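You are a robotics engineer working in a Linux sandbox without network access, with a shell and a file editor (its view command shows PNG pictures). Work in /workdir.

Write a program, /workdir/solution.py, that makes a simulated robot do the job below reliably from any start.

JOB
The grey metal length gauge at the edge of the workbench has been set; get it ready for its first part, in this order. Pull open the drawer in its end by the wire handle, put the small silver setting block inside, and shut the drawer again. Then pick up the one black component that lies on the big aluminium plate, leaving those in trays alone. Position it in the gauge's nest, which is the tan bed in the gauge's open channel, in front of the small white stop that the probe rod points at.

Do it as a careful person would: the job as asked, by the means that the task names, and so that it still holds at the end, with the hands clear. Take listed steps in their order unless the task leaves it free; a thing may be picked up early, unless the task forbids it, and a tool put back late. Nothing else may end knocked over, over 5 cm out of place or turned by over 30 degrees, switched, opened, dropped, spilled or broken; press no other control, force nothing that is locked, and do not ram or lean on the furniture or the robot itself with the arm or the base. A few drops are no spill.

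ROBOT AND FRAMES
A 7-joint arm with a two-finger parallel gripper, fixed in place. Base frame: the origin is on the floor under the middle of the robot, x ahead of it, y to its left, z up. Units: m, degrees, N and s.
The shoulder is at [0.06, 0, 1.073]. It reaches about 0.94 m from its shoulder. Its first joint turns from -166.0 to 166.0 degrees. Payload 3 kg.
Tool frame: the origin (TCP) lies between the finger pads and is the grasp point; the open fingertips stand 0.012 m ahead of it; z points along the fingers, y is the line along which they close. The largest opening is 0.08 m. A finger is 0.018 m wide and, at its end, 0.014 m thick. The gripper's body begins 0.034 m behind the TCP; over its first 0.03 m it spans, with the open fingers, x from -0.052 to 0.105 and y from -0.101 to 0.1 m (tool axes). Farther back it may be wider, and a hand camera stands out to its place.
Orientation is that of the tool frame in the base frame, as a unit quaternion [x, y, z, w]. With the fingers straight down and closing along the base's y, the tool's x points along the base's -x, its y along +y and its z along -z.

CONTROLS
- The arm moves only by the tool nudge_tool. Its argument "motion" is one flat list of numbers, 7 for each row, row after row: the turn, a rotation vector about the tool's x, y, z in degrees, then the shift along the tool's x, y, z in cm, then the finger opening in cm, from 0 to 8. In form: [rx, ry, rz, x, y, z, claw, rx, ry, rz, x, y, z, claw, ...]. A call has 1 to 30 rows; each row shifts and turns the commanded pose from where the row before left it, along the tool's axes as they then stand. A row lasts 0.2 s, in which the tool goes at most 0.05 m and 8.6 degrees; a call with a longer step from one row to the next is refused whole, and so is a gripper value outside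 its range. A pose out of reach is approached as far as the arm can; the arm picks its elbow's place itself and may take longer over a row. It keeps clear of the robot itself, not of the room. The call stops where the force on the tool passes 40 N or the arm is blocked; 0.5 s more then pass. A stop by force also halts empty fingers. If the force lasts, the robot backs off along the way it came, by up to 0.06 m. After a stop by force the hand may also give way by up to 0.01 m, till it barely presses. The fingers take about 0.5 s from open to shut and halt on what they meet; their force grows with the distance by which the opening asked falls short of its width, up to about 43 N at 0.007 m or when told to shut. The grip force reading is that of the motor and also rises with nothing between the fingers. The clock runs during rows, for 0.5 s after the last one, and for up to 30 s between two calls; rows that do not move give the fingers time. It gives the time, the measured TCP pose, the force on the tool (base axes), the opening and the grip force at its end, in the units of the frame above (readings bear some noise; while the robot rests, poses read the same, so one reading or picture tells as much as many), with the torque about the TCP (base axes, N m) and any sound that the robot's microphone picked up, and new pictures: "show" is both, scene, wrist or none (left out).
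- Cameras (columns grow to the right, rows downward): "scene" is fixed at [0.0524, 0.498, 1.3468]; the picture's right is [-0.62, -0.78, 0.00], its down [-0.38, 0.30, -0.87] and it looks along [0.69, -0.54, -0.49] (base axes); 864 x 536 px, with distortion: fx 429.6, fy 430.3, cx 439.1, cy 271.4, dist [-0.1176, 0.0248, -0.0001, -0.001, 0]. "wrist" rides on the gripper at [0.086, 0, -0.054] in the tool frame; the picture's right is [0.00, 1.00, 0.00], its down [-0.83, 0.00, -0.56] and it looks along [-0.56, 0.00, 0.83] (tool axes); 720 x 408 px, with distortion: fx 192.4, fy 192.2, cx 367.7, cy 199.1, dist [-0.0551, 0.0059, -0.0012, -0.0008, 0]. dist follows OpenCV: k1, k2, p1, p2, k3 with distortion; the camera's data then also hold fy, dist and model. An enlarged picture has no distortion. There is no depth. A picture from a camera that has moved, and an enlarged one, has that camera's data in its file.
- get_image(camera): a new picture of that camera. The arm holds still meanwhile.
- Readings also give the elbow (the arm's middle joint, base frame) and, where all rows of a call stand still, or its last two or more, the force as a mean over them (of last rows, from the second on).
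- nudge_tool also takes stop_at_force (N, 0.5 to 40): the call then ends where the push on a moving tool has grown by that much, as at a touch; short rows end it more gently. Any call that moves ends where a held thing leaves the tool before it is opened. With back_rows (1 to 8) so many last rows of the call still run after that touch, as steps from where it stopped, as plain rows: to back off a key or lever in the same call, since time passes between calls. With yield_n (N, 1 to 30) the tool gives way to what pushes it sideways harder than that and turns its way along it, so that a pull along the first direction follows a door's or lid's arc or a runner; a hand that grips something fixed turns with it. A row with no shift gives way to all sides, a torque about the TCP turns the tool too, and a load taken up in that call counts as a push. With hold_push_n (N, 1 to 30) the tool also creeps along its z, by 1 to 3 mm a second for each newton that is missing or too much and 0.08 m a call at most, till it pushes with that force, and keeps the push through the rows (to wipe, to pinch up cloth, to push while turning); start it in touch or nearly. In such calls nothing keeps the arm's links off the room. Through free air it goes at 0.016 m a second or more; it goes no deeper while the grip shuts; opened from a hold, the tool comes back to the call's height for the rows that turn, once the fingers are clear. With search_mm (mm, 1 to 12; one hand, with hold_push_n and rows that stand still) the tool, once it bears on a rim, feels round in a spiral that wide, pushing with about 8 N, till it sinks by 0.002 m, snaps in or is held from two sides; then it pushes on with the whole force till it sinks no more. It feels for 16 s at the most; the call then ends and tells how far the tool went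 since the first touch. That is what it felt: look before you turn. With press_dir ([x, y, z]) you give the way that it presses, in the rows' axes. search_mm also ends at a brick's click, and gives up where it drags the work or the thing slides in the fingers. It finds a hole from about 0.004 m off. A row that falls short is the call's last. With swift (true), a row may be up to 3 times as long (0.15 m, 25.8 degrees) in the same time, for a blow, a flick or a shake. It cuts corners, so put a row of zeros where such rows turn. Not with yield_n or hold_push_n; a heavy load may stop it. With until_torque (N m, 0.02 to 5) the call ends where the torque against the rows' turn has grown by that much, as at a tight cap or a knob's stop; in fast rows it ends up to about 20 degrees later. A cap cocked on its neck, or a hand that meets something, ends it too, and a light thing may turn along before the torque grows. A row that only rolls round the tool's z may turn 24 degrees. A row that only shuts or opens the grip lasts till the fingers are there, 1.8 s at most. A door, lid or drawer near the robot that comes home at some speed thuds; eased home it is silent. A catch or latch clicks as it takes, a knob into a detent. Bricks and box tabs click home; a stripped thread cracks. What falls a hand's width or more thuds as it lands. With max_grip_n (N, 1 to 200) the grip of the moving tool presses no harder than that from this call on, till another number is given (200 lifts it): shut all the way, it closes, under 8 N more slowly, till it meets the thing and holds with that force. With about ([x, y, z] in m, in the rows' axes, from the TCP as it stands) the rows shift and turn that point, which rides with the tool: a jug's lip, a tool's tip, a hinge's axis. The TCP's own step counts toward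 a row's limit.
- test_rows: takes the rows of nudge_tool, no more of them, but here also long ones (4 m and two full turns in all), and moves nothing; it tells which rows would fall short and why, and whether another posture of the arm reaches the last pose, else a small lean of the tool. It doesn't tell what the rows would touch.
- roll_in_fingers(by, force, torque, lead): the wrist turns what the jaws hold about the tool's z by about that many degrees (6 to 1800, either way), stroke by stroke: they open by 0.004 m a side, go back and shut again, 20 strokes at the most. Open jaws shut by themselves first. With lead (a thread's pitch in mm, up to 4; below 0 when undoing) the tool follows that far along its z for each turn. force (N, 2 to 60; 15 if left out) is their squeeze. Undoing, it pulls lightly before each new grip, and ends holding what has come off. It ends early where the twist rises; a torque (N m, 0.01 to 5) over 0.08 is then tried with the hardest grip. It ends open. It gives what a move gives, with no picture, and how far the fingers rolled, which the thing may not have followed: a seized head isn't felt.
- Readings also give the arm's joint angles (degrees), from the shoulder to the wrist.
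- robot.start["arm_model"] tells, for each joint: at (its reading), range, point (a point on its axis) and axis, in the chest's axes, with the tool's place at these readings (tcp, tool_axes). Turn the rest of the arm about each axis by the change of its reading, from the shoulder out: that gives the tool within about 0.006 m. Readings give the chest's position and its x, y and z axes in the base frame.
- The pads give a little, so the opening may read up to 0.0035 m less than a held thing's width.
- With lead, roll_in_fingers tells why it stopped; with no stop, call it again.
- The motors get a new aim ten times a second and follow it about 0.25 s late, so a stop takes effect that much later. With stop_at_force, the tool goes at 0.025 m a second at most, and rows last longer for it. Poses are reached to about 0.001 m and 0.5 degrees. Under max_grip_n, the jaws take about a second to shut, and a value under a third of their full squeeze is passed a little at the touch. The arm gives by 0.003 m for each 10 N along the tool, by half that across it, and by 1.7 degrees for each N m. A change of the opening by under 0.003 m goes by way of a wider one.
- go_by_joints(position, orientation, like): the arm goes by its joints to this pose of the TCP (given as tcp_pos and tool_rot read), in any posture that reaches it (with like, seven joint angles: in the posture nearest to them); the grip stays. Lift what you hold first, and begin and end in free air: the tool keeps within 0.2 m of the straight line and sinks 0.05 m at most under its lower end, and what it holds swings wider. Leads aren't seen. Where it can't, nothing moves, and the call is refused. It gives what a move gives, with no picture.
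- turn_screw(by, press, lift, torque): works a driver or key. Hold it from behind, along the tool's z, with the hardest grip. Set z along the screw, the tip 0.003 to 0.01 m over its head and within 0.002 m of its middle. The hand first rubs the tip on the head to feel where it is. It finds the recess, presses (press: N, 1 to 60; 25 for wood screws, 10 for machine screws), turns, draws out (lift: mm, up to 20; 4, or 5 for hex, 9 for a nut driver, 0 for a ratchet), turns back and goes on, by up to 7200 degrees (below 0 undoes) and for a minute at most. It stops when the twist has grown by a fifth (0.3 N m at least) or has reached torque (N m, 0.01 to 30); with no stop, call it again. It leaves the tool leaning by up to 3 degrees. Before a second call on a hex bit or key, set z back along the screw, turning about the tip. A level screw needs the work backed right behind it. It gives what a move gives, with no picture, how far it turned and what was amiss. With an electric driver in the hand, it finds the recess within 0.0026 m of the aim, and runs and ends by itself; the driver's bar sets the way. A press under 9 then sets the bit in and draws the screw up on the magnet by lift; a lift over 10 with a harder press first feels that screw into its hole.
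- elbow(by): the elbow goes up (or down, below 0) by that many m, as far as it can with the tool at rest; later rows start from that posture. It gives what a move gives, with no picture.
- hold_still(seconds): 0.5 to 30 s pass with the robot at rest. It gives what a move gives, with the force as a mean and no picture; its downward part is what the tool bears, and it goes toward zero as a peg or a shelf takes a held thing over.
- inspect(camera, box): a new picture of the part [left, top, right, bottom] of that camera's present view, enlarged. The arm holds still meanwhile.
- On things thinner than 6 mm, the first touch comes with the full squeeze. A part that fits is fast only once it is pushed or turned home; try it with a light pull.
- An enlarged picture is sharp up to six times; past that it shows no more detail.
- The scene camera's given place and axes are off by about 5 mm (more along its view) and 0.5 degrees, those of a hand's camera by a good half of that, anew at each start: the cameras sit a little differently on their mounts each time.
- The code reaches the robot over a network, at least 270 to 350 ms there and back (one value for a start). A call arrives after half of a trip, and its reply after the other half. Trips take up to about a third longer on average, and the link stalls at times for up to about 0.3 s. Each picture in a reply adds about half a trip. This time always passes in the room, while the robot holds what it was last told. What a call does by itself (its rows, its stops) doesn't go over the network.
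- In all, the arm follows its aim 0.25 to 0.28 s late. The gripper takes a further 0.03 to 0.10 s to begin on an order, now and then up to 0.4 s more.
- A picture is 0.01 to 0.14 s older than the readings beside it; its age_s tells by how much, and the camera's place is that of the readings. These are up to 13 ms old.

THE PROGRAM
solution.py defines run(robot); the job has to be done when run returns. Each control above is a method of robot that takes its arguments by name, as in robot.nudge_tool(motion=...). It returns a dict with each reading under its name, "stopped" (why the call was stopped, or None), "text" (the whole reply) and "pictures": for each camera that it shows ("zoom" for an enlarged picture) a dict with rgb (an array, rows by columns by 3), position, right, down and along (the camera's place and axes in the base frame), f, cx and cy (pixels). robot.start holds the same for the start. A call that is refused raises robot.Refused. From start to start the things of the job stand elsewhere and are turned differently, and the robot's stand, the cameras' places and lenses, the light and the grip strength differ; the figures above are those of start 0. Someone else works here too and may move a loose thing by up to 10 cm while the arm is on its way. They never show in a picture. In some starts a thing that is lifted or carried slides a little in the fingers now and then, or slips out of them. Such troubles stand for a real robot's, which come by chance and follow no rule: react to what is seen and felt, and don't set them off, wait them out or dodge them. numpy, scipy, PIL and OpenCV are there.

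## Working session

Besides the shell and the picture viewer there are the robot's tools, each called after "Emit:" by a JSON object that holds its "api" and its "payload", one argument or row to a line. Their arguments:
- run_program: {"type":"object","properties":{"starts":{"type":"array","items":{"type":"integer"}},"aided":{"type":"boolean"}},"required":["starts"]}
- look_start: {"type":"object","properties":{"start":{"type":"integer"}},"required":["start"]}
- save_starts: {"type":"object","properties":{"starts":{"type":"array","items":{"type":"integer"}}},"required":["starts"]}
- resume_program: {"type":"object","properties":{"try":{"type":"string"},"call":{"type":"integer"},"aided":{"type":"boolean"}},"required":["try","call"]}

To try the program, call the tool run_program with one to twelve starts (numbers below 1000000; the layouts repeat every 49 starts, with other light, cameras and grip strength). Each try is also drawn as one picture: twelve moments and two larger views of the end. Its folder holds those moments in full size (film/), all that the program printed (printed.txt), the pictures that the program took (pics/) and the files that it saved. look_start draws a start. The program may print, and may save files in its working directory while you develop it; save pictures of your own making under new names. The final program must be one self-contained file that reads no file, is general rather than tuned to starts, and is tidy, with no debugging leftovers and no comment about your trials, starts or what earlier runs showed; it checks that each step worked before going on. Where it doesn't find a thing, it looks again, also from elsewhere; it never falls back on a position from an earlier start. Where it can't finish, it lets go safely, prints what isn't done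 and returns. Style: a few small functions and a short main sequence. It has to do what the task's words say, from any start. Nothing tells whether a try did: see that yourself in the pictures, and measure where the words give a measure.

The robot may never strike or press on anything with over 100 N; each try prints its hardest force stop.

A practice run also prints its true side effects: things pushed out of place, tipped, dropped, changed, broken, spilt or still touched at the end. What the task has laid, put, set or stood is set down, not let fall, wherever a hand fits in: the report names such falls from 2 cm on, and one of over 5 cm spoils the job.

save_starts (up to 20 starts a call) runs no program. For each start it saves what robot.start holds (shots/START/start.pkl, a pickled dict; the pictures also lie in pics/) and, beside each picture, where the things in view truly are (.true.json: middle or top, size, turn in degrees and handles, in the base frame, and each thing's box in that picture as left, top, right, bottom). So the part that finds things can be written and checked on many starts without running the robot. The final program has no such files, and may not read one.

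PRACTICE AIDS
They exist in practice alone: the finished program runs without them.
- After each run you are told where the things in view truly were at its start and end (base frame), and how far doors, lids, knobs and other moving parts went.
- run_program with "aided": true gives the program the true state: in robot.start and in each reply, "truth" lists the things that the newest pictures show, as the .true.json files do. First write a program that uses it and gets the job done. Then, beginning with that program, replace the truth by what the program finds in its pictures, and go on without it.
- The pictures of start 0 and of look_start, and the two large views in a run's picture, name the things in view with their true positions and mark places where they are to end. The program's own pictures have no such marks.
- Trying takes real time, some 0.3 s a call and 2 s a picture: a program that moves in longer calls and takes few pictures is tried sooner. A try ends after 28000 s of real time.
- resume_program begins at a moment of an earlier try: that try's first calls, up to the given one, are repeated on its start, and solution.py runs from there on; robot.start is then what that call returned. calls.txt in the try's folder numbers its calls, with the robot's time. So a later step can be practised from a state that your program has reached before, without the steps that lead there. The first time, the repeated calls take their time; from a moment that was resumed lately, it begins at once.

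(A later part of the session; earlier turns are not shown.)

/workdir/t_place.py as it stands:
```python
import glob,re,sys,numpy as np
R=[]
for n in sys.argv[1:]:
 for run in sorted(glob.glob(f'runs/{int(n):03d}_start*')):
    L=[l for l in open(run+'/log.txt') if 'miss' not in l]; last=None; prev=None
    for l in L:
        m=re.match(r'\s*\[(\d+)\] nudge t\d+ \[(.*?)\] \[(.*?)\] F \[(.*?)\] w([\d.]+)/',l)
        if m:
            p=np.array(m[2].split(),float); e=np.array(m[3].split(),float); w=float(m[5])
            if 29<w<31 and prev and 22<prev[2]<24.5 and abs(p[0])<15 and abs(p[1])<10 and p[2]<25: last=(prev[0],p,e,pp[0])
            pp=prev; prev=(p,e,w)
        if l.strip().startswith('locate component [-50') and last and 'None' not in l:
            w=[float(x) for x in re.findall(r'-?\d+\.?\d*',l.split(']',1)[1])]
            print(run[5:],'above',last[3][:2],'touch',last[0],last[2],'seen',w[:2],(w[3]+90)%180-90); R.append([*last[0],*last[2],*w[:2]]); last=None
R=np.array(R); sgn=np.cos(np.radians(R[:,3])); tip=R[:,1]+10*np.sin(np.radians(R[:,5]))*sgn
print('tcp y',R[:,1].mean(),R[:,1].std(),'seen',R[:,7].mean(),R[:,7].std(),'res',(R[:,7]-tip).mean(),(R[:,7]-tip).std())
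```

Emit:
{"api": "run_program", "payload": {
  "starts": [1058,1059,1060,1061,1063,1064,1065,1066,1067,1068,1071,1072]
}}

```text
start 1058: the program ran to its end; ended at 211 s after 110 calls; force stops 0; side effects: none; picture: runs/027_start1058/film.png
truly, at the start (base frame, m): gauge drawer middle [0.193, -0.59, 0.79], slid to 0.0 (shut 0.0, open 0.15); setting block middle [0.255, -0.648, 0.837], turned 65.0 degrees; gauge drawer tray top [0.183, -0.58, 0.778], turned -45.0 degrees; finished component middle [0.173, -0.878, 0.868], turned -44.0 degrees; gauge nest top [0.315, -0.746, 0.832], turned -45.0 degrees; thin air tube middle [0.393, -0.67, 0.821]
truly, at the end (base frame, m): gauge drawer middle [0.193, -0.59, 0.79], slid to -0.0 (shut 0.0, open 0.15); finished component middle [0.316, -0.747, 0.835], turned -134.0 degrees; gauge nest top [0.315, -0.746, 0.832], turned -45.0 degrees; steel rod middle [0.273, -0.676, 0.836], turned -45.0 degrees; gauge probe middle [0.372, -0.803, 0.836], slid to -0.0 (shut 0.0, open 0.036); nylon shim middle [0.453, -0.832, 0.902], turned -45.0 degrees; thin air tube middle [0.393, -0.67, 0.821]; nylon shim middle [0.461, -0.839, 0.902], turned -45.0 degrees; long nylon shim middle [0.442, -0.877, 0.902], turned -45.0 degrees; finished component middle [0.15, -0.771, 0.824], turned -45.0 degrees; finished component middle [0.174, -0.793, 0.807], turned -46.0 degrees; finished component middle [0.157, -0.716, 0.807], turned -44.0 degrees; finished component middle [0.134, -0.693, 0.824], turned -45.0 degrees; finished component middle [0.127, -0.747, 0.824], turned -46.0 degrees; finished component middle [0.143, -0.824, 0.824], turned -44.0 degrees; finished component middle [0.134, -0.693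, 0.807], turned -45.0 degrees
truly, parts that move: gauge drawer slides from 0 (shut) to 150 (open) mm: 0 at the start, 0 to 130.5 on the way, -0 at the end; reset button slides from 0 (shut) to 4 (open) mm: -0 at the start, -0 to -0 on the way, -0 at the end; gauge button slides from 0 (shut) to 4 (open) mm: -0 at the start, -0 to -0 on the way, -0 at the end; nip button slides from 0 (shut) to 4 (open) mm: -0 at the start, -0 to -0 on the way, -0 at the end; bench power switch turns from 0 (shut) to 90 (open) degrees: 90 at the start, 90 to 90 on the way, 90 at the end; gauge probe slides from 0 (shut) to 36 (open) mm: -0 at the start, -0 to -0 on the way, -0 at the end; second far bristle tips slides from 0 (shut) to 28 (open) mm: -0 at the start, -0 to -0 on the way, -0 at the end; second far bristle tuft turns from 0 (shut) to 50 (open) degrees: -0 at the start, -0 to -0 on the way, -0 at the end

start 1059: the program ran to its end; ended at 142 s after 70 calls; force stops 0; side effects: none; picture: runs/027_start1059/film.png
truly, at the start (base frame, m): gauge drawer middle [0.484, 0.228, 0.79], slid to 0.0 (shut 0.0, open 0.15); setting block middle [0.521, 0.275, 0.837], turned 1.0 degrees; finished component middle [0.819, 0.363, 0.868], turned -44.0 degrees; gauge nest top [0.64, 0.35, 0.832], turned 45.0 degrees
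truly, at the end (base frame, m): gauge drawer middle [0.484, 0.228, 0.79], slid to -0.0 (shut 0.0, open 0.15); finished component middle [0.639, 0.348, 0.835], turned -44.0 degrees; gauge nest top [0.64, 0.35, 0.832], turned 45.0 degrees; steel rod middle [0.57, 0.308, 0.836], turned 45.0 degrees; gauge probe middle [0.697, 0.407, 0.836], slid to -0.0 (shut 0.0, open 0.036); thin air tube middle [0.564, 0.428, 0.821]; long nylon shim middle [0.771, 0.477, 0.902], turned 45.0 degrees; finished component middle [0.665, 0.185, 0.824], turned 45.0 degrees; finished component middle [0.687, 0.209, 0.807], turned 44.0 degrees; finished component middle [0.61, 0.192, 0.807], turned 46.0 degrees; finished component middle [0.587, 0.169, 0.824], turned 45.0 degrees; finished component middle [0.641, 0.162, 0.824], turned 44.0 degrees; finished component middle [0.718, 0.178, 0.824], turned 46.0 degrees; finished component middle [0.587, 0.169, 0.807], turned 45.0 degrees; finished component middle [0.618, 0.139, 0.824], turned 46.0 degrees; blister tray middle [0.687, 0.117, 0.839], turned 45.0 degrees
truly, parts that move: gauge drawer slides from 0 (shut) to 150 (open) mm: 0 at the start, 0 to 129.2 on the way, -0 at the end; reset button slides from 0 (shut) to 4 (open) mm: -0 at the start, -0 to -0 on the way, -0 at the end; gauge button slides from 0 (shut) to 4 (open) mm: -0 at the start, -0 to -0 on the way, -0 at the end; nip button slides from 0 (shut) to 4 (open) mm: -0 at the start, -0 to -0 on the way, -0 at the end; bench power switch turns from 0 (shut) to 90 (open) degrees: 90 at the start, 90 to 90 on the way, 90 at the end; gauge probe slides from 0 (shut) to 36 (open) mm: -0 at the start, -0 to -0 on the way, -0 at the end; second far bristle tips slides from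 0 (shut) to 28 (open) mm: -0 at the start, -0 to -0 on the way, -0 at the end

start 1060: the program ran to its end; ended at 182 s after 93 calls; force stops 0; side effects: none; picture: runs/027_start1060/film.png
truly, at the start (base frame, m): gauge drawer middle [0.263, -0.52, 0.79], slid to 0.0 (shut 0.0, open 0.15); setting block middle [0.33, -0.537, 0.837], turned 55.0 degrees; finished component middle [0.241, -0.821, 0.868], turned -121.0 degrees; gauge nest top [0.385, -0.675, 0.832], turned -45.0 degrees; reset button middle [-0.072, -0.518, 0.837], slid to -0.0 (shut 0.0, open 0.004); gauge button middle [-0.106, -0.484, 0.837], slid to -0.0 (shut 0.0, open 0.004); nip button middle [-0.141, -0.448, 0.837], slid to -0.0 (shut 0.0, open 0.004); second left bristle tips middle [0.037, -0.79, 0.928], slid to -0.0 (shut 0.0, open 0.028); first far bristle tips middle [0.068, -0.78, 0.928], slid to -0.0 (shut 0.0, open 0.028); bench power switch middle [-0.179, -0.411, 0.84], turned to 90.0 degrees (shut 0.0, open 90.0); first left bristle tips middle [0.01, -0.811, 0.928], slid to -0.0 (shut 0.0, open 0.028); finished component middle [0.091, -0.691, 0.841], turned -46.0 degrees; second left bristle tuft middle [0.037, -0.79, 0.896], turned to 0.0 degrees (shut 0.0, open 50.0); finished component middle [0.06, -0.721, 0.841], turned -45.0 degrees; first far bristle tuft middle [0.068, -0.78, 0.895], turned to -0.0 degrees (shut 0.0, open 50.0); second far bristle tips middle [0.094, -0.798, 0.928], slid to -0.0 (shut 0.0, open 0.028)
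truly, at the end (base frame, m): finished component middle [0.386, -0.677, 0.835], turned -136.0 degrees; gauge nest top [0.385, -0.675, 0.832], turned -45.0 degrees; steel rod middle [0.343, -0.606, 0.836], turned -45.0 degrees; gauge probe middle [0.443, -0.733, 0.836], slid to -0.0 (shut 0.0, open 0.036); nylon shim middle [0.524, -0.762, 0.902], turned -45.0 degrees; thin air tube middle [0.464, -0.599, 0.821]; nylon shim middle [0.531, -0.768, 0.902], turned -45.0 degrees; long nylon shim middle [0.513, -0.806, 0.902], turned -45.0 degrees; finished component middle [0.221, -0.7, 0.824], turned -45.0 degrees; finished component middle [0.244, -0.723, 0.807], turned -46.0 degrees; finished component middle [0.213, -0.754, 0.824], turned -44.0 degrees; finished component middle [0.174, -0.653, 0.824], turned -44.0 degrees; blister tray middle [0.153, -0.722, 0.839], turned -45.0 degrees; finished component middle [0.144, -0.683, 0.824], turned -47.0 degrees; blister tray middle [0.152, -0.722, 0.822], turned -45.0 degrees; finished component middle [0.184, -0.784, 0.807], turned -44.0 degrees
truly, parts that move: gauge drawer slides from 0 (shut) to 150 (open) mm: 0 at the start, 0 to 129.9 on the way, -0 at the end; reset button slides from 0 (shut) to 4 (open) mm: -0 at the start, -0 to -0 on the way, -0 at the end; gauge button slides from 0 (shut) to 4 (open) mm: -0 at the start, -0 to -0 on the way, -0 at the end; nip button slides from 0 (shut) to 4 (open) mm: -0 at the start, -0 to -0 on the way, -0 at the end; second left bristle tips slides from 0 (shut) to 28 (open) mm: -0 at the start, -0 to -0 on the way, -0 at the end; first far bristle tips slides from 0 (shut) to 28 (open) mm: -0 at the start, -0 to -0 on the way, -0 at the end; bench power switch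 turns from 0 (shut) to 90 (open) degrees: 90 at the start, 90 to 90 on the way, 90 at the end; first left bristle tips slides from 0 (shut) to 28 (open) mm: -0 at the start, -0 to -0 on the way, -0 at the end

start 1061: the program ran to its end; ended at 229 s after 123 calls; force stops 0; side effects: none; picture: runs/027_start1061/film.png
truly, at the start (base frame, m): gauge drawer middle [0.181, 0.454, 0.79], slid to 0.0 (shut 0.0, open 0.15); setting block middle [0.17, 0.449, 0.837], turned -166.0 degrees; finished component middle [0.439, 0.779, 0.868], turned 31.0 degrees; gauge nest top [0.205, 0.65, 0.832], turned 90.0 degrees; thin air tube middle [0.095, 0.652, 0.821]; steel rod middle [0.185, 0.571, 0.836], turned 90.0 degrees
truly, at the end (base frame, m): finished component middle [0.205, 0.65, 0.835], turned 180.0 degrees; gauge nest top [0.205, 0.65, 0.832], turned 90.0 degrees; steel rod middle [0.185, 0.571, 0.836], turned 90.0 degrees; gauge probe middle [0.205, 0.731, 0.836], slid to -0.0 (shut 0.0, open 0.036); nylon shim middle [0.168, 0.809, 0.902], turned 90.0 degrees; thin air tube middle [0.095, 0.652, 0.821]; nylon shim middle [0.168, 0.819, 0.902], turned 90.0 degrees; long nylon shim middle [0.207, 0.833, 0.902], turned 90.0 degrees; finished component middle [0.339, 0.551, 0.824], turned 90.0 degrees; finished component middle [0.338, 0.584, 0.807], turned 89.0 degrees; finished component middle [0.295, 0.518, 0.807], turned 91.0 degrees; finished component middle [0.295, 0.485, 0.824], turned 90.0 degrees; finished component middle [0.338, 0.518, 0.824], turned 89.0 degrees; finished component middle [0.382, 0.584, 0.824], turned 91.0 degrees; finished component middle [0.338, 0.485, 0.824], turned 91.0 degrees; blister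 tray middle [0.402, 0.519, 0.839], turned 90.0 degrees
truly, parts that move: gauge drawer slides from 0 (shut) to 150 (open) mm: 0 at the start, 0 to 132.8 on the way, -0 at the end; reset button slides from 0 (shut) to 4 (open) mm: -0 at the start, -0 to -0 on the way, -0 at the end; gauge button slides from 0 (shut) to 4 (open) mm: -0 at the start, -0 to -0 on the way, -0 at the end; nip button slides from 0 (shut) to 4 (open) mm: -0 at the start, -0 to -0 on the way, -0 at the end; bench power switch turns from 0 (shut) to 90 (open) degrees: 90 at the start, 90 to 90 on the way, 90 at the end; gauge probe slides from 0 (shut) to 36 (open) mm: -0 at the start, -0 to -0 on the way, -0 at the end; second far bristle tips slides from 0 (shut) to 28 (open) mm: -0 at the start, -0 to -0 on the way, -0 at the end; far nipper jaw turns from 0 (shut) to 7 (open) degrees: 7 at the start, 7 to 7 on the way, 7 at the end

start 1063: the program ran to its end; ended at 143 s after 70 calls; force stops 0; side effects: none; picture: runs/027_start1063/film.png
truly, at the start (base frame, m): gauge drawer middle [0.52, 0.193, 0.79], slid to 0.0 (shut 0.0, open 0.15); setting block middle [0.537, 0.26, 0.837], turned -164.0 degrees; finished component middle [0.843, 0.206, 0.868], turned 118.0 degrees; gauge nest top [0.675, 0.315, 0.832], turned 45.0 degrees; finished component middle [0.623, 0.134, 0.824], turned 45.0 degrees; steel rod middle [0.606, 0.273, 0.836], turned 45.0 degrees; finished component middle [0.63, 0.08, 0.824], turned 44.0 degrees; finished component middle [0.622, 0.134, 0.807], turned 45.0 degrees; finished component middle [0.653, 0.103, 0.824], turned 46.0 degrees; finished component middle [0.646, 0.157, 0.807], turned 46.0 degrees; reset button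 middle [0.518, -0.142, 0.837], slid to -0.0 (shut 0.0, open 0.004); finished component middle [0.66, 0.05, 0.824], turned 46.0 degrees; finished component middle [0.676, 0.127, 0.824], turned 44.0 degrees
truly, at the end (base frame, m): gauge drawer middle [0.52, 0.193, 0.79], slid to -0.0 (shut 0.0, open 0.15); finished component middle [0.675, 0.315, 0.835], turned 136.0 degrees; gauge nest top [0.675, 0.315, 0.832], turned 45.0 degrees; steel rod middle [0.606, 0.273, 0.836], turned 45.0 degrees; gauge probe middle [0.733, 0.372, 0.836], slid to -0.0 (shut 0.0, open 0.036); thin air tube middle [0.599, 0.393, 0.821]; long nylon shim middle [0.806, 0.442, 0.902], turned 45.0 degrees; finished component middle [0.7, 0.15, 0.824], turned 45.0 degrees; finished component middle [0.723, 0.174, 0.807], turned 44.0 degrees; finished component middle [0.646, 0.157, 0.807], turned 46.0 degrees; finished component middle [0.623, 0.134, 0.824], turned 45.0 degrees; finished component middle [0.676, 0.127, 0.824], turned 44.0 degrees; finished component middle [0.754, 0.143, 0.824], turned 46.0 degrees; finished component middle [0.622, 0.134, 0.807], turned 45.0 degrees; finished component middle [0.653, 0.103, 0.824], turned 46.0 degrees; blister tray middle [0.722, 0.082, 0.839], turned 45.0 degrees
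truly, parts that move: gauge drawer slides from 0 (shut) to 150 (open) mm: 0 at the start, 0 to 128.1 on the way, -0 at the end; reset button slides from 0 (shut) to 4 (open) mm: -0 at the start, -0 to -0 on the way, -0 at the end; gauge button slides from 0 (shut) to 4 (open) mm: -0 at the start, -0 to -0 on the way, -0 at the end; nip button slides from 0 (shut) to 4 (open) mm: -0 at the start, -0 to -0 on the way, -0 at the end; bench power switch turns from 0 (shut) to 90 (open) degrees: 90 at the start, 90 to 90 on the way, 90 at the end; gauge probe slides from 0 (shut) to 36 (open) mm: -0 at the start, -0 to -0 on the way, -0 at the end; second far bristle tips slides from 0 (shut) to 28 (open) mm: -0 at the start, -0 to -0 on the way, -0 at the end; far nipper jaw turns from 0 (shut) to 7 (open) degrees: 7 at the start, 7 to 7 on the way, 7 at the end

start 1064: the program ran to its end; ended at 156 s after 77 calls; force stops 1, the hardest at 40 N; side effects: none; picture: runs/027_start1064/film.png
truly, at the start (base frame, m): gauge drawer middle [0.181, 0.454, 0.79], slid to 0.0 (shut 0.0, open 0.15); setting block middle [0.199, 0.406, 0.837], turned 23.0 degrees; finished component middle [0.384, 0.645, 0.868], turned 80.0 degrees; gauge nest top [0.205, 0.65, 0.832], turned 90.0 degrees; steel rod middle [0.185, 0.571, 0.836], turned 90.0 degrees; finished component middle [0.295, 0.485, 0.824], turned 90.0 degrees; finished component middle [0.338, 0.452, 0.824], turned 89.0 degrees; finished component middle [0.338, 0.485, 0.824], turned 91.0 degrees; finished component middle [0.295, 0.518, 0.807], turned 91.0 degrees; finished component middle [0.338, 0.518, 0.824], turned 89.0 degrees; finished component middle [0.339, 0.551, 0.824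], turned 90.0 degrees; finished component middle [0.381, 0.452, 0.824], turned 91.0 degrees; finished component middle [0.381, 0.485, 0.824], turned 88.0 degrees; blister tray middle [0.402, 0.519, 0.839], turned 90.0 degrees; finished component middle [0.424, 0.453, 0.841], turned 89.0 degrees; thin air tube middle [0.095, 0.652, 0.821]
truly, at the end (base frame, m): gauge drawer middle [0.181, 0.454, 0.79], slid to 0.0 (shut 0.0, open 0.15); finished component middle [0.205, 0.65, 0.835], turned -179.0 degrees; gauge nest top [0.205, 0.65, 0.832], turned 90.0 degrees; steel rod middle [0.185, 0.571, 0.836], turned 90.0 degrees; gauge probe middle [0.205, 0.731, 0.836], slid to -0.0 (shut 0.0, open 0.036); nylon shim middle [0.168, 0.809, 0.902], turned 90.0 degrees; thin air tube middle [0.095, 0.652, 0.821]; nylon shim middle [0.168, 0.819, 0.902], turned 90.0 degrees; long nylon shim middle [0.207, 0.833, 0.902], turned 90.0 degrees; finished component middle [0.339, 0.551, 0.824], turned 90.0 degrees; finished component middle [0.338, 0.584, 0.807], turned 89.0 degrees; finished component middle [0.295, 0.518, 0.807], turned 91.0 degrees; finished component middle [0.295, 0.485, 0.824], turned 90.0 degrees; finished component middle [0.338, 0.518, 0.824], turned 89.0 degrees; finished component middle [0.382, 0.584, 0.824], turned 91.0 degrees; finished component middle [0.338, 0.485, 0.824], turned 91.0 degrees
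truly, parts that move: gauge drawer slides from 0 (shut) to 150 (open) mm: 0 at the start, 0 to 130.2 on the way, 0 at the end; reset button slides from 0 (shut) to 4 (open) mm: -0 at the start, -0 to -0 on the way, -0 at the end; gauge button slides from 0 (shut) to 4 (open) mm: -0 at the start, -0 to -0 on the way, -0 at the end; nip button slides from 0 (shut) to 4 (open) mm: -0 at the start, -0 to -0 on the way, -0 at the end; bench power switch turns from 0 (shut) to 90 (open) degrees: 90 at the start, 90 to 90 on the way, 90 at the end; gauge probe slides from 0 (shut) to 36 (open) mm: -0 at the start, -0 to -0 on the way, -0 at the end; second far bristle tips slides from 0 (shut) to 28 (open) mm: -0 at the start, -0 to -0 on the way, -0 at the end; second far bristle tuft turns from 0 (shut) to 50 (open) degrees: -0 at the start, -0 to -0 on the way, -0 at the end

start 1065: the program ran to its end; ended at 168 s after 87 calls; force stops 0; side effects: none; picture: runs/027_start1065/film.png
truly, at the start (base frame, m): gauge drawer middle [0.59, 0.263, 0.79], slid to 0.0 (shut 0.0, open 0.15); setting block middle [0.535, 0.257, 0.837], turned 5.0 degrees; finished component middle [0.867, 0.259, 0.868], turned 134.0 degrees; gauge nest top [0.746, 0.385, 0.832], turned 45.0 degrees; steel rod middle [0.676, 0.343, 0.836], turned 45.0 degrees; finished component middle [0.693, 0.205, 0.824], turned 45.0 degrees; finished component middle [0.693, 0.204, 0.807], turned 45.0 degrees; finished component middle [0.7, 0.151, 0.824], turned 44.0 degrees; thin air tube middle [0.67, 0.464, 0.821]; finished component middle [0.716, 0.228, 0.807], turned 46.0 degrees
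truly, at the end (base frame, m): gauge drawer middle [0.59, 0.263, 0.79], slid to -0.0 (shut 0.0, open 0.15); finished component middle [0.745, 0.385, 0.835], turned 136.0 degrees; gauge nest top [0.746, 0.385, 0.832], turned 45.0 degrees; steel rod middle [0.676, 0.343, 0.836], turned 45.0 degrees; gauge probe middle [0.803, 0.443, 0.836], slid to -0.0 (shut 0.0, open 0.036); thin air tube middle [0.67, 0.464, 0.821]; long nylon shim middle [0.877, 0.513, 0.902], turned 45.0 degrees; finished component middle [0.771, 0.221, 0.824], turned 45.0 degrees; finished component middle [0.793, 0.244, 0.807], turned 44.0 degrees; finished component middle [0.716, 0.228, 0.807], turned 46.0 degrees; finished component middle [0.693, 0.205, 0.824], turned 45.0 degrees; finished component middle [0.747, 0.197, 0.824], turned 44.0 degrees; finished component middle [0.824, 0.213, 0.824], turned 46.0 degrees; finished component middle [0.693, 0.204, 0.807], turned 45.0 degrees; finished component middle [0.724, 0.174, 0.824], turned 46.0 degrees; blister tray middle [0.793, 0.153, 0.839], turned 45.0 degrees
truly, parts that move: gauge drawer slides from 0 (shut) to 150 (open) mm: 0 at the start, 0 to 131.6 on the way, -0 at the end; reset button slides from 0 (shut) to 4 (open) mm: -0 at the start, -0 to -0 on the way, -0 at the end; gauge button slides from 0 (shut) to 4 (open) mm: -0 at the start, -0 to -0 on the way, -0 at the end; nip button slides from 0 (shut) to 4 (open) mm: -0 at the start, -0 to -0 on the way, -0 at the end; bench power switch turns from 0 (shut) to 90 (open) degrees: 90 at the start, 90 to 90 on the way, 90 at the end; gauge probe slides from 0 (shut) to 36 (open) mm: -0 at the start, -0 to -0 on the way, -0 at the end; second far bristle tips slides from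 0 (shut) to 28 (open) mm: -0 at the start, -0 to -0 on the way, -0 at the end; second far bristle tuft turns from 0 (shut) to 50 (open) degrees: -0 at the start, -0 to -0 on the way, -0 at the end

start 1066: the program ran to its end; ended at 147 s after 76 calls; force stops 0; side effects: none; picture: runs/027_start1066/film.png
truly, at the start (base frame, m): gauge drawer middle [0.181, 0.504, 0.79], slid to 0.0 (shut 0.0, open 0.15); setting block middle [0.192, 0.537, 0.837], turned -106.0 degrees; finished component middle [0.363, 0.818, 0.868], turned -3.0 degrees; gauge nest top [0.205, 0.7, 0.832], turned 90.0 degrees; steel rod middle [0.185, 0.621, 0.836], turned 90.0 degrees; thin air tube middle [0.095, 0.702, 0.821]; finished component middle [0.295, 0.535, 0.824], turned 90.0 degrees
truly, at the end (base frame, m): finished component middle [0.205, 0.7, 0.835], turned 0.0 degrees; gauge nest top [0.205, 0.7, 0.832], turned 90.0 degrees; steel rod middle [0.185, 0.621, 0.836], turned 90.0 degrees; gauge probe middle [0.205, 0.781, 0.836], slid to -0.0 (shut 0.0, open 0.036); nylon shim middle [0.168, 0.859, 0.902], turned 90.0 degrees; thin air tube middle [0.095, 0.702, 0.821]; nylon shim middle [0.168, 0.869, 0.902], turned 90.0 degrees; long nylon shim middle [0.207, 0.883, 0.902], turned 90.0 degrees; finished component middle [0.339, 0.601, 0.824], turned 90.0 degrees; finished component middle [0.338, 0.634, 0.807], turned 89.0 degrees; finished component middle [0.295, 0.568, 0.807], turned 91.0 degrees; finished component middle [0.338, 0.568, 0.824], turned 89.0 degrees; finished component middle [0.382, 0.634, 0.824], turned 91.0 degrees; blister tray middle [0.402, 0.569, 0.839], turned 90.0 degrees; blister tray middle [0.403, 0.568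, 0.822], turned 90.0 degrees; finished component middle [0.424, 0.634, 0.807], turned 91.0 degrees
truly, parts that move: gauge drawer slides from 0 (shut) to 150 (open) mm: 0 at the start, 0 to 132.2 on the way, 0 at the end; reset button slides from 0 (shut) to 4 (open) mm: -0 at the start, -0 to -0 on the way, -0 at the end; gauge button slides from 0 (shut) to 4 (open) mm: -0 at the start, -0 to -0 on the way, -0 at the end; nip button slides from 0 (shut) to 4 (open) mm: -0 at the start, -0 to -0 on the way, -0 at the end; bench power switch turns from 0 (shut) to 90 (open) degrees: 90 at the start, 90 to 90 on the way, 90 at the end; gauge probe slides from 0 (shut) to 36 (open) mm: -0 at the start, -0 to -0 on the way, -0 at the end; second far bristle tips slides from 0 (shut) to 28 (open) mm: -0 at the start, -0 to -0 on the way, -0 at the end

start 1067: the program ran to its end; ended at 190 s after 96 calls; force stops 1, the hardest at 40 N; side effects: none; picture: runs/027_start1067/film.png
truly, at the start (base frame, m): gauge drawer middle [0.231, 0.504, 0.79], slid to 0.0 (shut 0.0, open 0.15); setting block middle [0.246, 0.48, 0.837], turned 132.0 degrees; gauge drawer tray top [0.231, 0.49, 0.778], turned 90.0 degrees; finished component middle [0.5, 0.726, 0.868], turned -59.0 degrees; gauge nest top [0.255, 0.7, 0.832], turned 90.0 degrees; finished component middle [0.388, 0.502, 0.824], turned 89.0 degrees; reset button middle [0.467, 0.266, 0.837], slid to -0.0 (shut 0.0, open 0.004); finished component middle [0.346, 0.535, 0.824], turned 90.0 degrees; finished component middle [0.431, 0.502, 0.824], turned 91.0 degrees; finished component middle [0.389, 0.535, 0.824], turned 91.0 degrees; finished component middle [0.474, 0.503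, 0.841], turned 89.0 degrees; finished component middle [0.346, 0.535, 0.807], turned 90.0 degrees; gauge button middle [0.467, 0.217, 0.837], slid to -0.0 (shut 0.0, open 0.004); finished component middle [0.432, 0.535, 0.824], turned 88.0 degrees; finished component middle [0.389, 0.568, 0.824], turned 89.0 degrees; first far bristle tips middle [0.554, 0.55, 0.928], slid to -0.0 (shut 0.0, open 0.028)
truly, at the end (base frame, m): finished component middle [0.256, 0.7, 0.835], turned 0.0 degrees; gauge nest top [0.255, 0.7, 0.832], turned 90.0 degrees; steel rod middle [0.235, 0.621, 0.836], turned 90.0 degrees; gauge probe middle [0.255, 0.781, 0.836], slid to -0.0 (shut 0.0, open 0.036); nylon shim middle [0.218, 0.859, 0.902], turned 90.0 degrees; thin air tube middle [0.146, 0.702, 0.821]; nylon shim middle [0.218, 0.869, 0.902], turned 90.0 degrees; long nylon shim middle [0.258, 0.883, 0.902], turned 90.0 degrees; finished component middle [0.389, 0.601, 0.824], turned 90.0 degrees; finished component middle [0.388, 0.634, 0.807], turned 89.0 degrees; finished component middle [0.346, 0.568, 0.807], turned 91.0 degrees; finished component middle [0.346, 0.535, 0.824], turned 90.0 degrees; finished component middle [0.389, 0.568, 0.824], turned 89.0 degrees; finished component middle [0.432, 0.634, 0.824], turned 91.0 degrees; finished component middle [0.346, 0.535, 0.807], turned 90.0 degrees; blister tray middle [0.452, 0.568, 0.839], turned 90.0 degrees
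truly, parts that move: gauge drawer slides from 0 (shut) to 150 (open) mm: 0 at the start, 0 to 131.6 on the way, -0 at the end; reset button slides from 0 (shut) to 4 (open) mm: -0 at the start, -0 to -0 on the way, -0 at the end; gauge button slides from 0 (shut) to 4 (open) mm: -0 at the start, -0 to -0 on the way, -0 at the end; first far bristle tips slides from 0 (shut) to 28 (open) mm: -0 at the start, -0 to -0 on the way, -0 at the end; nip button slides from 0 (shut) to 4 (open) mm: -0 at the start, -0 to -0 on the way, -0 at the end; bench power switch turns from 0 (shut) to 90 (open) degrees: 90 at the start, 90 to 90 on the way, 90 at the end; gauge probe slides from 0 (shut) to 36 (open) mm: -0 at the start, -0 to -0 on the way, -0 at the end; second far bristle tips slides from 0 (shut) to 28 (open) mm: -0 at the start, -0 to -0 on the way, -0 at the end

start 1068: the program ran to its end; ended at 172 s after 85 calls; force stops 0; side effects: none; picture: runs/027_start1068/film.png
truly, at the start (base frame, m): gauge drawer middle [0.231, 0.504, 0.79], slid to 0.0 (shut 0.0, open 0.15); setting block middle [0.269, 0.576, 0.837], turned 145.0 degrees; finished component middle [0.438, 0.803, 0.868], turned 168.0 degrees; gauge nest top [0.255, 0.7, 0.832], turned 90.0 degrees; steel rod middle [0.235, 0.621, 0.836], turned 90.0 degrees; thin air tube middle [0.145, 0.702, 0.821]; finished component middle [0.345, 0.535, 0.824], turned 90.0 degrees; finished component middle [0.345, 0.535, 0.807], turned 90.0 degrees
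truly, at the end (base frame, m): gauge drawer middle [0.231, 0.504, 0.79], slid to -0.0 (shut 0.0, open 0.15); finished component middle [0.254, 0.702, 0.835], turned -180.0 degrees; gauge nest top [0.255, 0.7, 0.832], turned 90.0 degrees; steel rod middle [0.235, 0.621, 0.836], turned 90.0 degrees; gauge probe middle [0.255, 0.781, 0.836], slid to -0.0 (shut 0.0, open 0.036); thin air tube middle [0.145, 0.702, 0.821]; long nylon shim middle [0.257, 0.883, 0.902], turned 90.0 degrees; finished component middle [0.389, 0.601, 0.824], turned 90.0 degrees; finished component middle [0.388, 0.634, 0.807], turned 89.0 degrees; finished component middle [0.345, 0.568, 0.807], turned 91.0 degrees; finished component middle [0.345, 0.535, 0.824], turned 90.0 degrees; finished component middle [0.388, 0.568, 0.824], turned 89.0 degrees; finished component middle [0.432, 0.634, 0.824], turned 91.0 degrees; finished component middle [0.345, 0.535, 0.807], turned 90.0 degrees; finished component middle [0.388, 0.535, 0.824], turned 91.0 degrees; blister tray middle [0.452, 0.569, 0.839], turned 90.0 degrees
truly, parts that move: gauge drawer slides from 0 (shut) to 150 (open) mm: 0 at the start, 0 to 128.7 on the way, -0 at the end; reset button slides from 0 (shut) to 4 (open) mm: -0 at the start, -0 to -0 on the way, -0 at the end; gauge button slides from 0 (shut) to 4 (open) mm: -0 at the start, -0 to -0 on the way, -0 at the end; nip button slides from 0 (shut) to 4 (open) mm: -0 at the start, -0 to -0 on the way, -0 at the end; bench power switch turns from 0 (shut) to 90 (open) degrees: 90 at the start, 90 to 90 on the way, 90 at the end; gauge probe slides from 0 (shut) to 36 (open) mm: -0 at the start, -0 to -0 on the way, -0 at the end; second far bristle tips slides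 from 0 (shut) to 28 (open) mm: -0 at the start, -0 to -0 on the way, -0 at the end; second far bristle tuft turns from 0 (shut) to 50 (open) degrees: -0 at the start, -0 to -0 on the way, -0 at the end

start 1071: the program ran to its end; ended at 171 s after 85 calls; force stops 0; side effects: none; picture: runs/027_start1071/film.png
truly, at the start (base frame, m): gauge drawer middle [0.281, 0.554, 0.79], slid to 0.0 (shut 0.0, open 0.15); setting block middle [0.262, 0.528, 0.837], turned 95.0 degrees; finished component middle [0.419, 0.786, 0.868], turned 97.0 degrees; gauge nest top [0.305, 0.75, 0.832], turned 90.0 degrees; steel rod middle [0.285, 0.671, 0.836], turned 90.0 degrees; thin air tube middle [0.195, 0.752, 0.821]; finished component middle [0.395, 0.585, 0.824], turned 90.0 degrees
truly, at the end (base frame, m): gauge drawer middle [0.281, 0.554, 0.79], slid to -0.0 (shut 0.0, open 0.15); finished component middle [0.305, 0.751, 0.835], turned 1.0 degrees; gauge nest top [0.305, 0.75, 0.832], turned 90.0 degrees; steel rod middle [0.285, 0.671, 0.836], turned 90.0 degrees; gauge probe middle [0.305, 0.831, 0.836], slid to -0.0 (shut 0.0, open 0.036); nylon shim middle [0.268, 0.909, 0.902], turned 90.0 degrees; thin air tube middle [0.195, 0.752, 0.821]; nylon shim middle [0.268, 0.919, 0.902], turned 90.0 degrees; long nylon shim middle [0.307, 0.933, 0.902], turned 90.0 degrees; finished component middle [0.439, 0.651, 0.824], turned 90.0 degrees; finished component middle [0.438, 0.684, 0.807], turned 89.0 degrees; finished component middle [0.395, 0.618, 0.807], turned 91.0 degrees; finished component middle [0.395, 0.585, 0.824], turned 90.0 degrees; finished component middle [0.438, 0.618, 0.824], turned 89.0 degrees; finished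 component middle [0.482, 0.684, 0.824], turned 91.0 degrees; finished component middle [0.438, 0.585, 0.824], turned 91.0 degrees
truly, parts that move: gauge drawer slides from 0 (shut) to 150 (open) mm: 0 at the start, 0 to 128.6 on the way, -0 at the end; reset button slides from 0 (shut) to 4 (open) mm: -0 at the start, -0 to -0 on the way, -0 at the end; gauge button slides from 0 (shut) to 4 (open) mm: -0 at the start, -0 to -0 on the way, -0 at the end; nip button slides from 0 (shut) to 4 (open) mm: -0 at the start, -0 to -0 on the way, -0 at the end; bench power switch turns from 0 (shut) to 90 (open) degrees: 90 at the start, 90 to 90 on the way, 90 at the end; gauge probe slides from 0 (shut) to 36 (open) mm: -0 at the start, -0 to -0 on the way, -0 at the end; second far bristle tips slides from 0 (shut) to 28 (open) mm: -0 at the start, -0 to -0 on the way, -0 at the end

start 1072: the program ran to its end; ended at 164 s after 82 calls; force stops 0; side effects: none; picture: runs/027_start1072/film.png
truly, at the start (base frame, m): gauge drawer middle [0.431, 0.404, 0.79], slid to 0.0 (shut 0.0, open 0.15); setting block middle [0.472, 0.48, 0.837], turned -44.0 degrees; finished component middle [0.601, 0.635, 0.868], turned 99.0 degrees; gauge nest top [0.455, 0.6, 0.832], turned 90.0 degrees; reset button middle [0.667, 0.166, 0.837], slid to -0.0 (shut 0.0, open 0.004); gauge button middle [0.667, 0.117, 0.837], slid to -0.0 (shut 0.0, open 0.004); nip button middle [0.667, 0.067, 0.837], slid to -0.0 (shut 0.0, open 0.004); bench power switch middle [0.667, 0.014, 0.84], turned to 90.0 degrees (shut 0.0, open 90.0); finished component middle [0.588, 0.402, 0.824], turned 89.0 degrees; finished component middle [0.546, 0.435, 0.824], turned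 90.0 degrees; finished component middle [0.546, 0.435, 0.807], turned 90.0 degrees; finished component middle [0.589, 0.435, 0.824], turned 91.0 degrees; finished component middle [0.631, 0.402, 0.824], turned 91.0 degrees; steel rod middle [0.436, 0.521, 0.836], turned 90.0 degrees; finished component middle [0.546, 0.468, 0.807], turned 91.0 degrees
truly, at the end (base frame, m): finished component middle [0.454, 0.597, 0.835], turned -178.0 degrees; gauge nest top [0.455, 0.6, 0.832], turned 90.0 degrees; steel rod middle [0.436, 0.521, 0.836], turned 90.0 degrees; gauge probe middle [0.455, 0.681, 0.836], slid to -0.0 (shut 0.0, open 0.036); thin air tube middle [0.346, 0.602, 0.821]; long nylon shim middle [0.458, 0.783, 0.902], turned 90.0 degrees; finished component middle [0.589, 0.501, 0.824], turned 90.0 degrees; finished component middle [0.588, 0.534, 0.807], turned 89.0 degrees; finished component middle [0.546, 0.468, 0.807], turned 91.0 degrees; finished component middle [0.589, 0.468, 0.824], turned 89.0 degrees; finished component middle [0.632, 0.534, 0.824], turned 91.0 degrees; blister tray middle [0.652, 0.468, 0.839], turned 90.0 degrees; blister tray middle [0.653, 0.468, 0.822], turned 90.0 degrees; finished component middle [0.674, 0.534, 0.807], turned 91.0 degrees; blister tray middle [0.653, 0.468, 0.805], turned 90.0 degrees; finished component middle [0.674, 0.501, 0.807], turned 90.0 degrees
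truly, parts that move: gauge drawer slides from 0 (shut) to 150 (open) mm: 0 at the start, 0 to 129.3 on the way, -0 at the end; reset button slides from 0 (shut) to 4 (open) mm: -0 at the start, -0 to -0 on the way, -0 at the end; gauge button slides from 0 (shut) to 4 (open) mm: -0 at the start, -0 to -0 on the way, -0 at the end; nip button slides from 0 (shut) to 4 (open) mm: -0 at the start, -0 to -0 on the way, -0 at the end; bench power switch turns from 0 (shut) to 90 (open) degrees: 90 at the start, 90 to 90 on the way, 90 at the end; gauge probe slides from 0 (shut) to 36 (open) mm: -0 at the start, -0 to -0 on the way, -0 at the end; second far bristle tips slides from 0 (shut) to 28 (open) mm: -0 at the start, -0 to -0 on the way, -0 at the end; second far bristle tuft turns from 0 (shut) to 50 (open) degrees: -0 at the start, -0 to -0 on the way, -0 at the end
```

```bash
cd /workdir && python3 sm.py 27 | cut -c1-420; python3 t_place.py 27 | tail -1
```

```text
027_start1058 B(-113,27,110).89 B-.32 B(-136,78,108).90 B(-135,79,108).89 !![37]r 14: SLIP t72 [-247.8   26.2   22.6  T.12 B(-202,48,153).93 B(-202,48,152).90 T.53 bed-0.75 C(-8,-194,270).87 C(-8,-194,270).90 g0,35,-4,38 C(-14,-100,180).93 C(-14,-100,180).00 g0,10,0,36 C(2,-0.2,180).82 
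027_start1059 B(-138,31,136).86 B(-137,31,136).86 T.57 bed-0.40 C(134,-117,180).67 C(135,-118,180).95 g-0,15,0,36 C(-3,-0.5,180).84 
027_start1060 B(-138,59,100).89 B-.11 B(-142,-31,99).87 B(-140,-31,100).91 T.46 bed0.50 C(1,-206,191).84 C(2,-205,194).00 g-76,20,0,38 C(-13,-100,180).92 C(-13,-100,180).00 g-0,0,0,36 C(1,-1.0,180).88 
027_start1061 B(-201,35,104).88 B(-201,35,104).91 !![29]r 15: SLIP t61 [-268.1   25.    25.5  T.06 B(-237,26,161).89 B-.11 B(-152,-12,163).88 B(-152,-12,163).89 T.57 bed0.30 C(129,-235,200).60 C(130,-233,207).96 g-63,30,0,38 C(-12,-99,0).93 C(-12,-99,0).96 g0,0,0,36 C(1,2.2,0).90 C(1,2.5,0).90 g-12,0,0,0 C(-0,-0.2,0).85 
027_start1063 B(-137,58,151).96 B(-136,59,151).90 T.49 bed0.15 C(42,-195,344).87 C(42,-195,343).00 g-17,5,0,36 C(-0,0.2,0).88 
027_start1064 !![14]r 1: the force on the tool passed its limit at 40 N (the readings are from after the stop) B(-244,6,113).90 B(-244,7,113).90 T.51 bed-1.30 C(-6,-179,259).89 C-.10 C(54,-108,262).83 C(54,-108,261).99 g-99,0,0,36 C(-0,-0.5,360).84 
027_start1065 B(-240,58,140).89 B(-240,60,140).89 !![29]r 11: SLIP t60 [-266.1   24.    25.1  T.09 B(-250,39,166).89 B(-250,40,165).90 T.55 bed-1.75 C(-5,-175,0).86 C(-6,-175,360).99 g-0,15,0,36 C(-2,0.2,360).88 
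027_start1066 B(-164,13,164).89 B(-164,13,164).88 T.48 bed0.65 C(118,-158,177).83 C-.07 C(55,-111,167).92 C(56,-111,168).00 g-12,5,0,36 C(0,-0.8,180).86 
027_start1067 !![14]r 1: the force on the tool passed its limit at 40 N (the readings are from after the stop) B(-220,9,42).94 B(-220,9,42).93 T.66 bed0.20 C(26,-244,119).85 C(26,-245,121).00 g-59,20,0,36 !![61]r 14: SLIP t131 [ -5.7 -69.6  57.1  C(3,-151,161).94 C(3,-150,162).00 g-18,0,0,36 C(-0,-2.0,180).92 C(-0,-2.0,180).98 g-16,0,0,0 C(0,-0.8,180).89 
027_start1068 B(-125,-14,55).92 B(-124,-14,55).90 T.47 bed-0.95 C(102,-183,348).80 C(101,-184,347).95 g-13,30,0,36 C(-12,-99,0).95 C(-12,-98,360).98 g0,0,0,36 C(2,0.0,0).87 
027_start1071 B(-222,43,5).89 B(-222,43,5).89 T.57 bed0.25 C(36,-114,278).89 C(36,-114,275).94 g5,25,0,38 C(-11,-100,180).92 C(-12,-100,180).98 g-0,10,0,36 C(1,-0.5,180).84 
027_start1072 B(-120,-17,46).86 B(-121,-18,46).89 B(-141,60,59).89 B(-140,60,58).81 T.50 bed-0.55 C(34,-146,281).81 C(34,-146,277).00 g-83,15,0,36 C(-3,1.2,360).89 
miss std [0.99 1.01 1.01] 99% [3.2 3.2 2.7]
tcp y -1.05 0.8170067319184096 seen -0.14166666666666666 1.0226259770262482 res 0.4009575216392302 0.551707787425687
```

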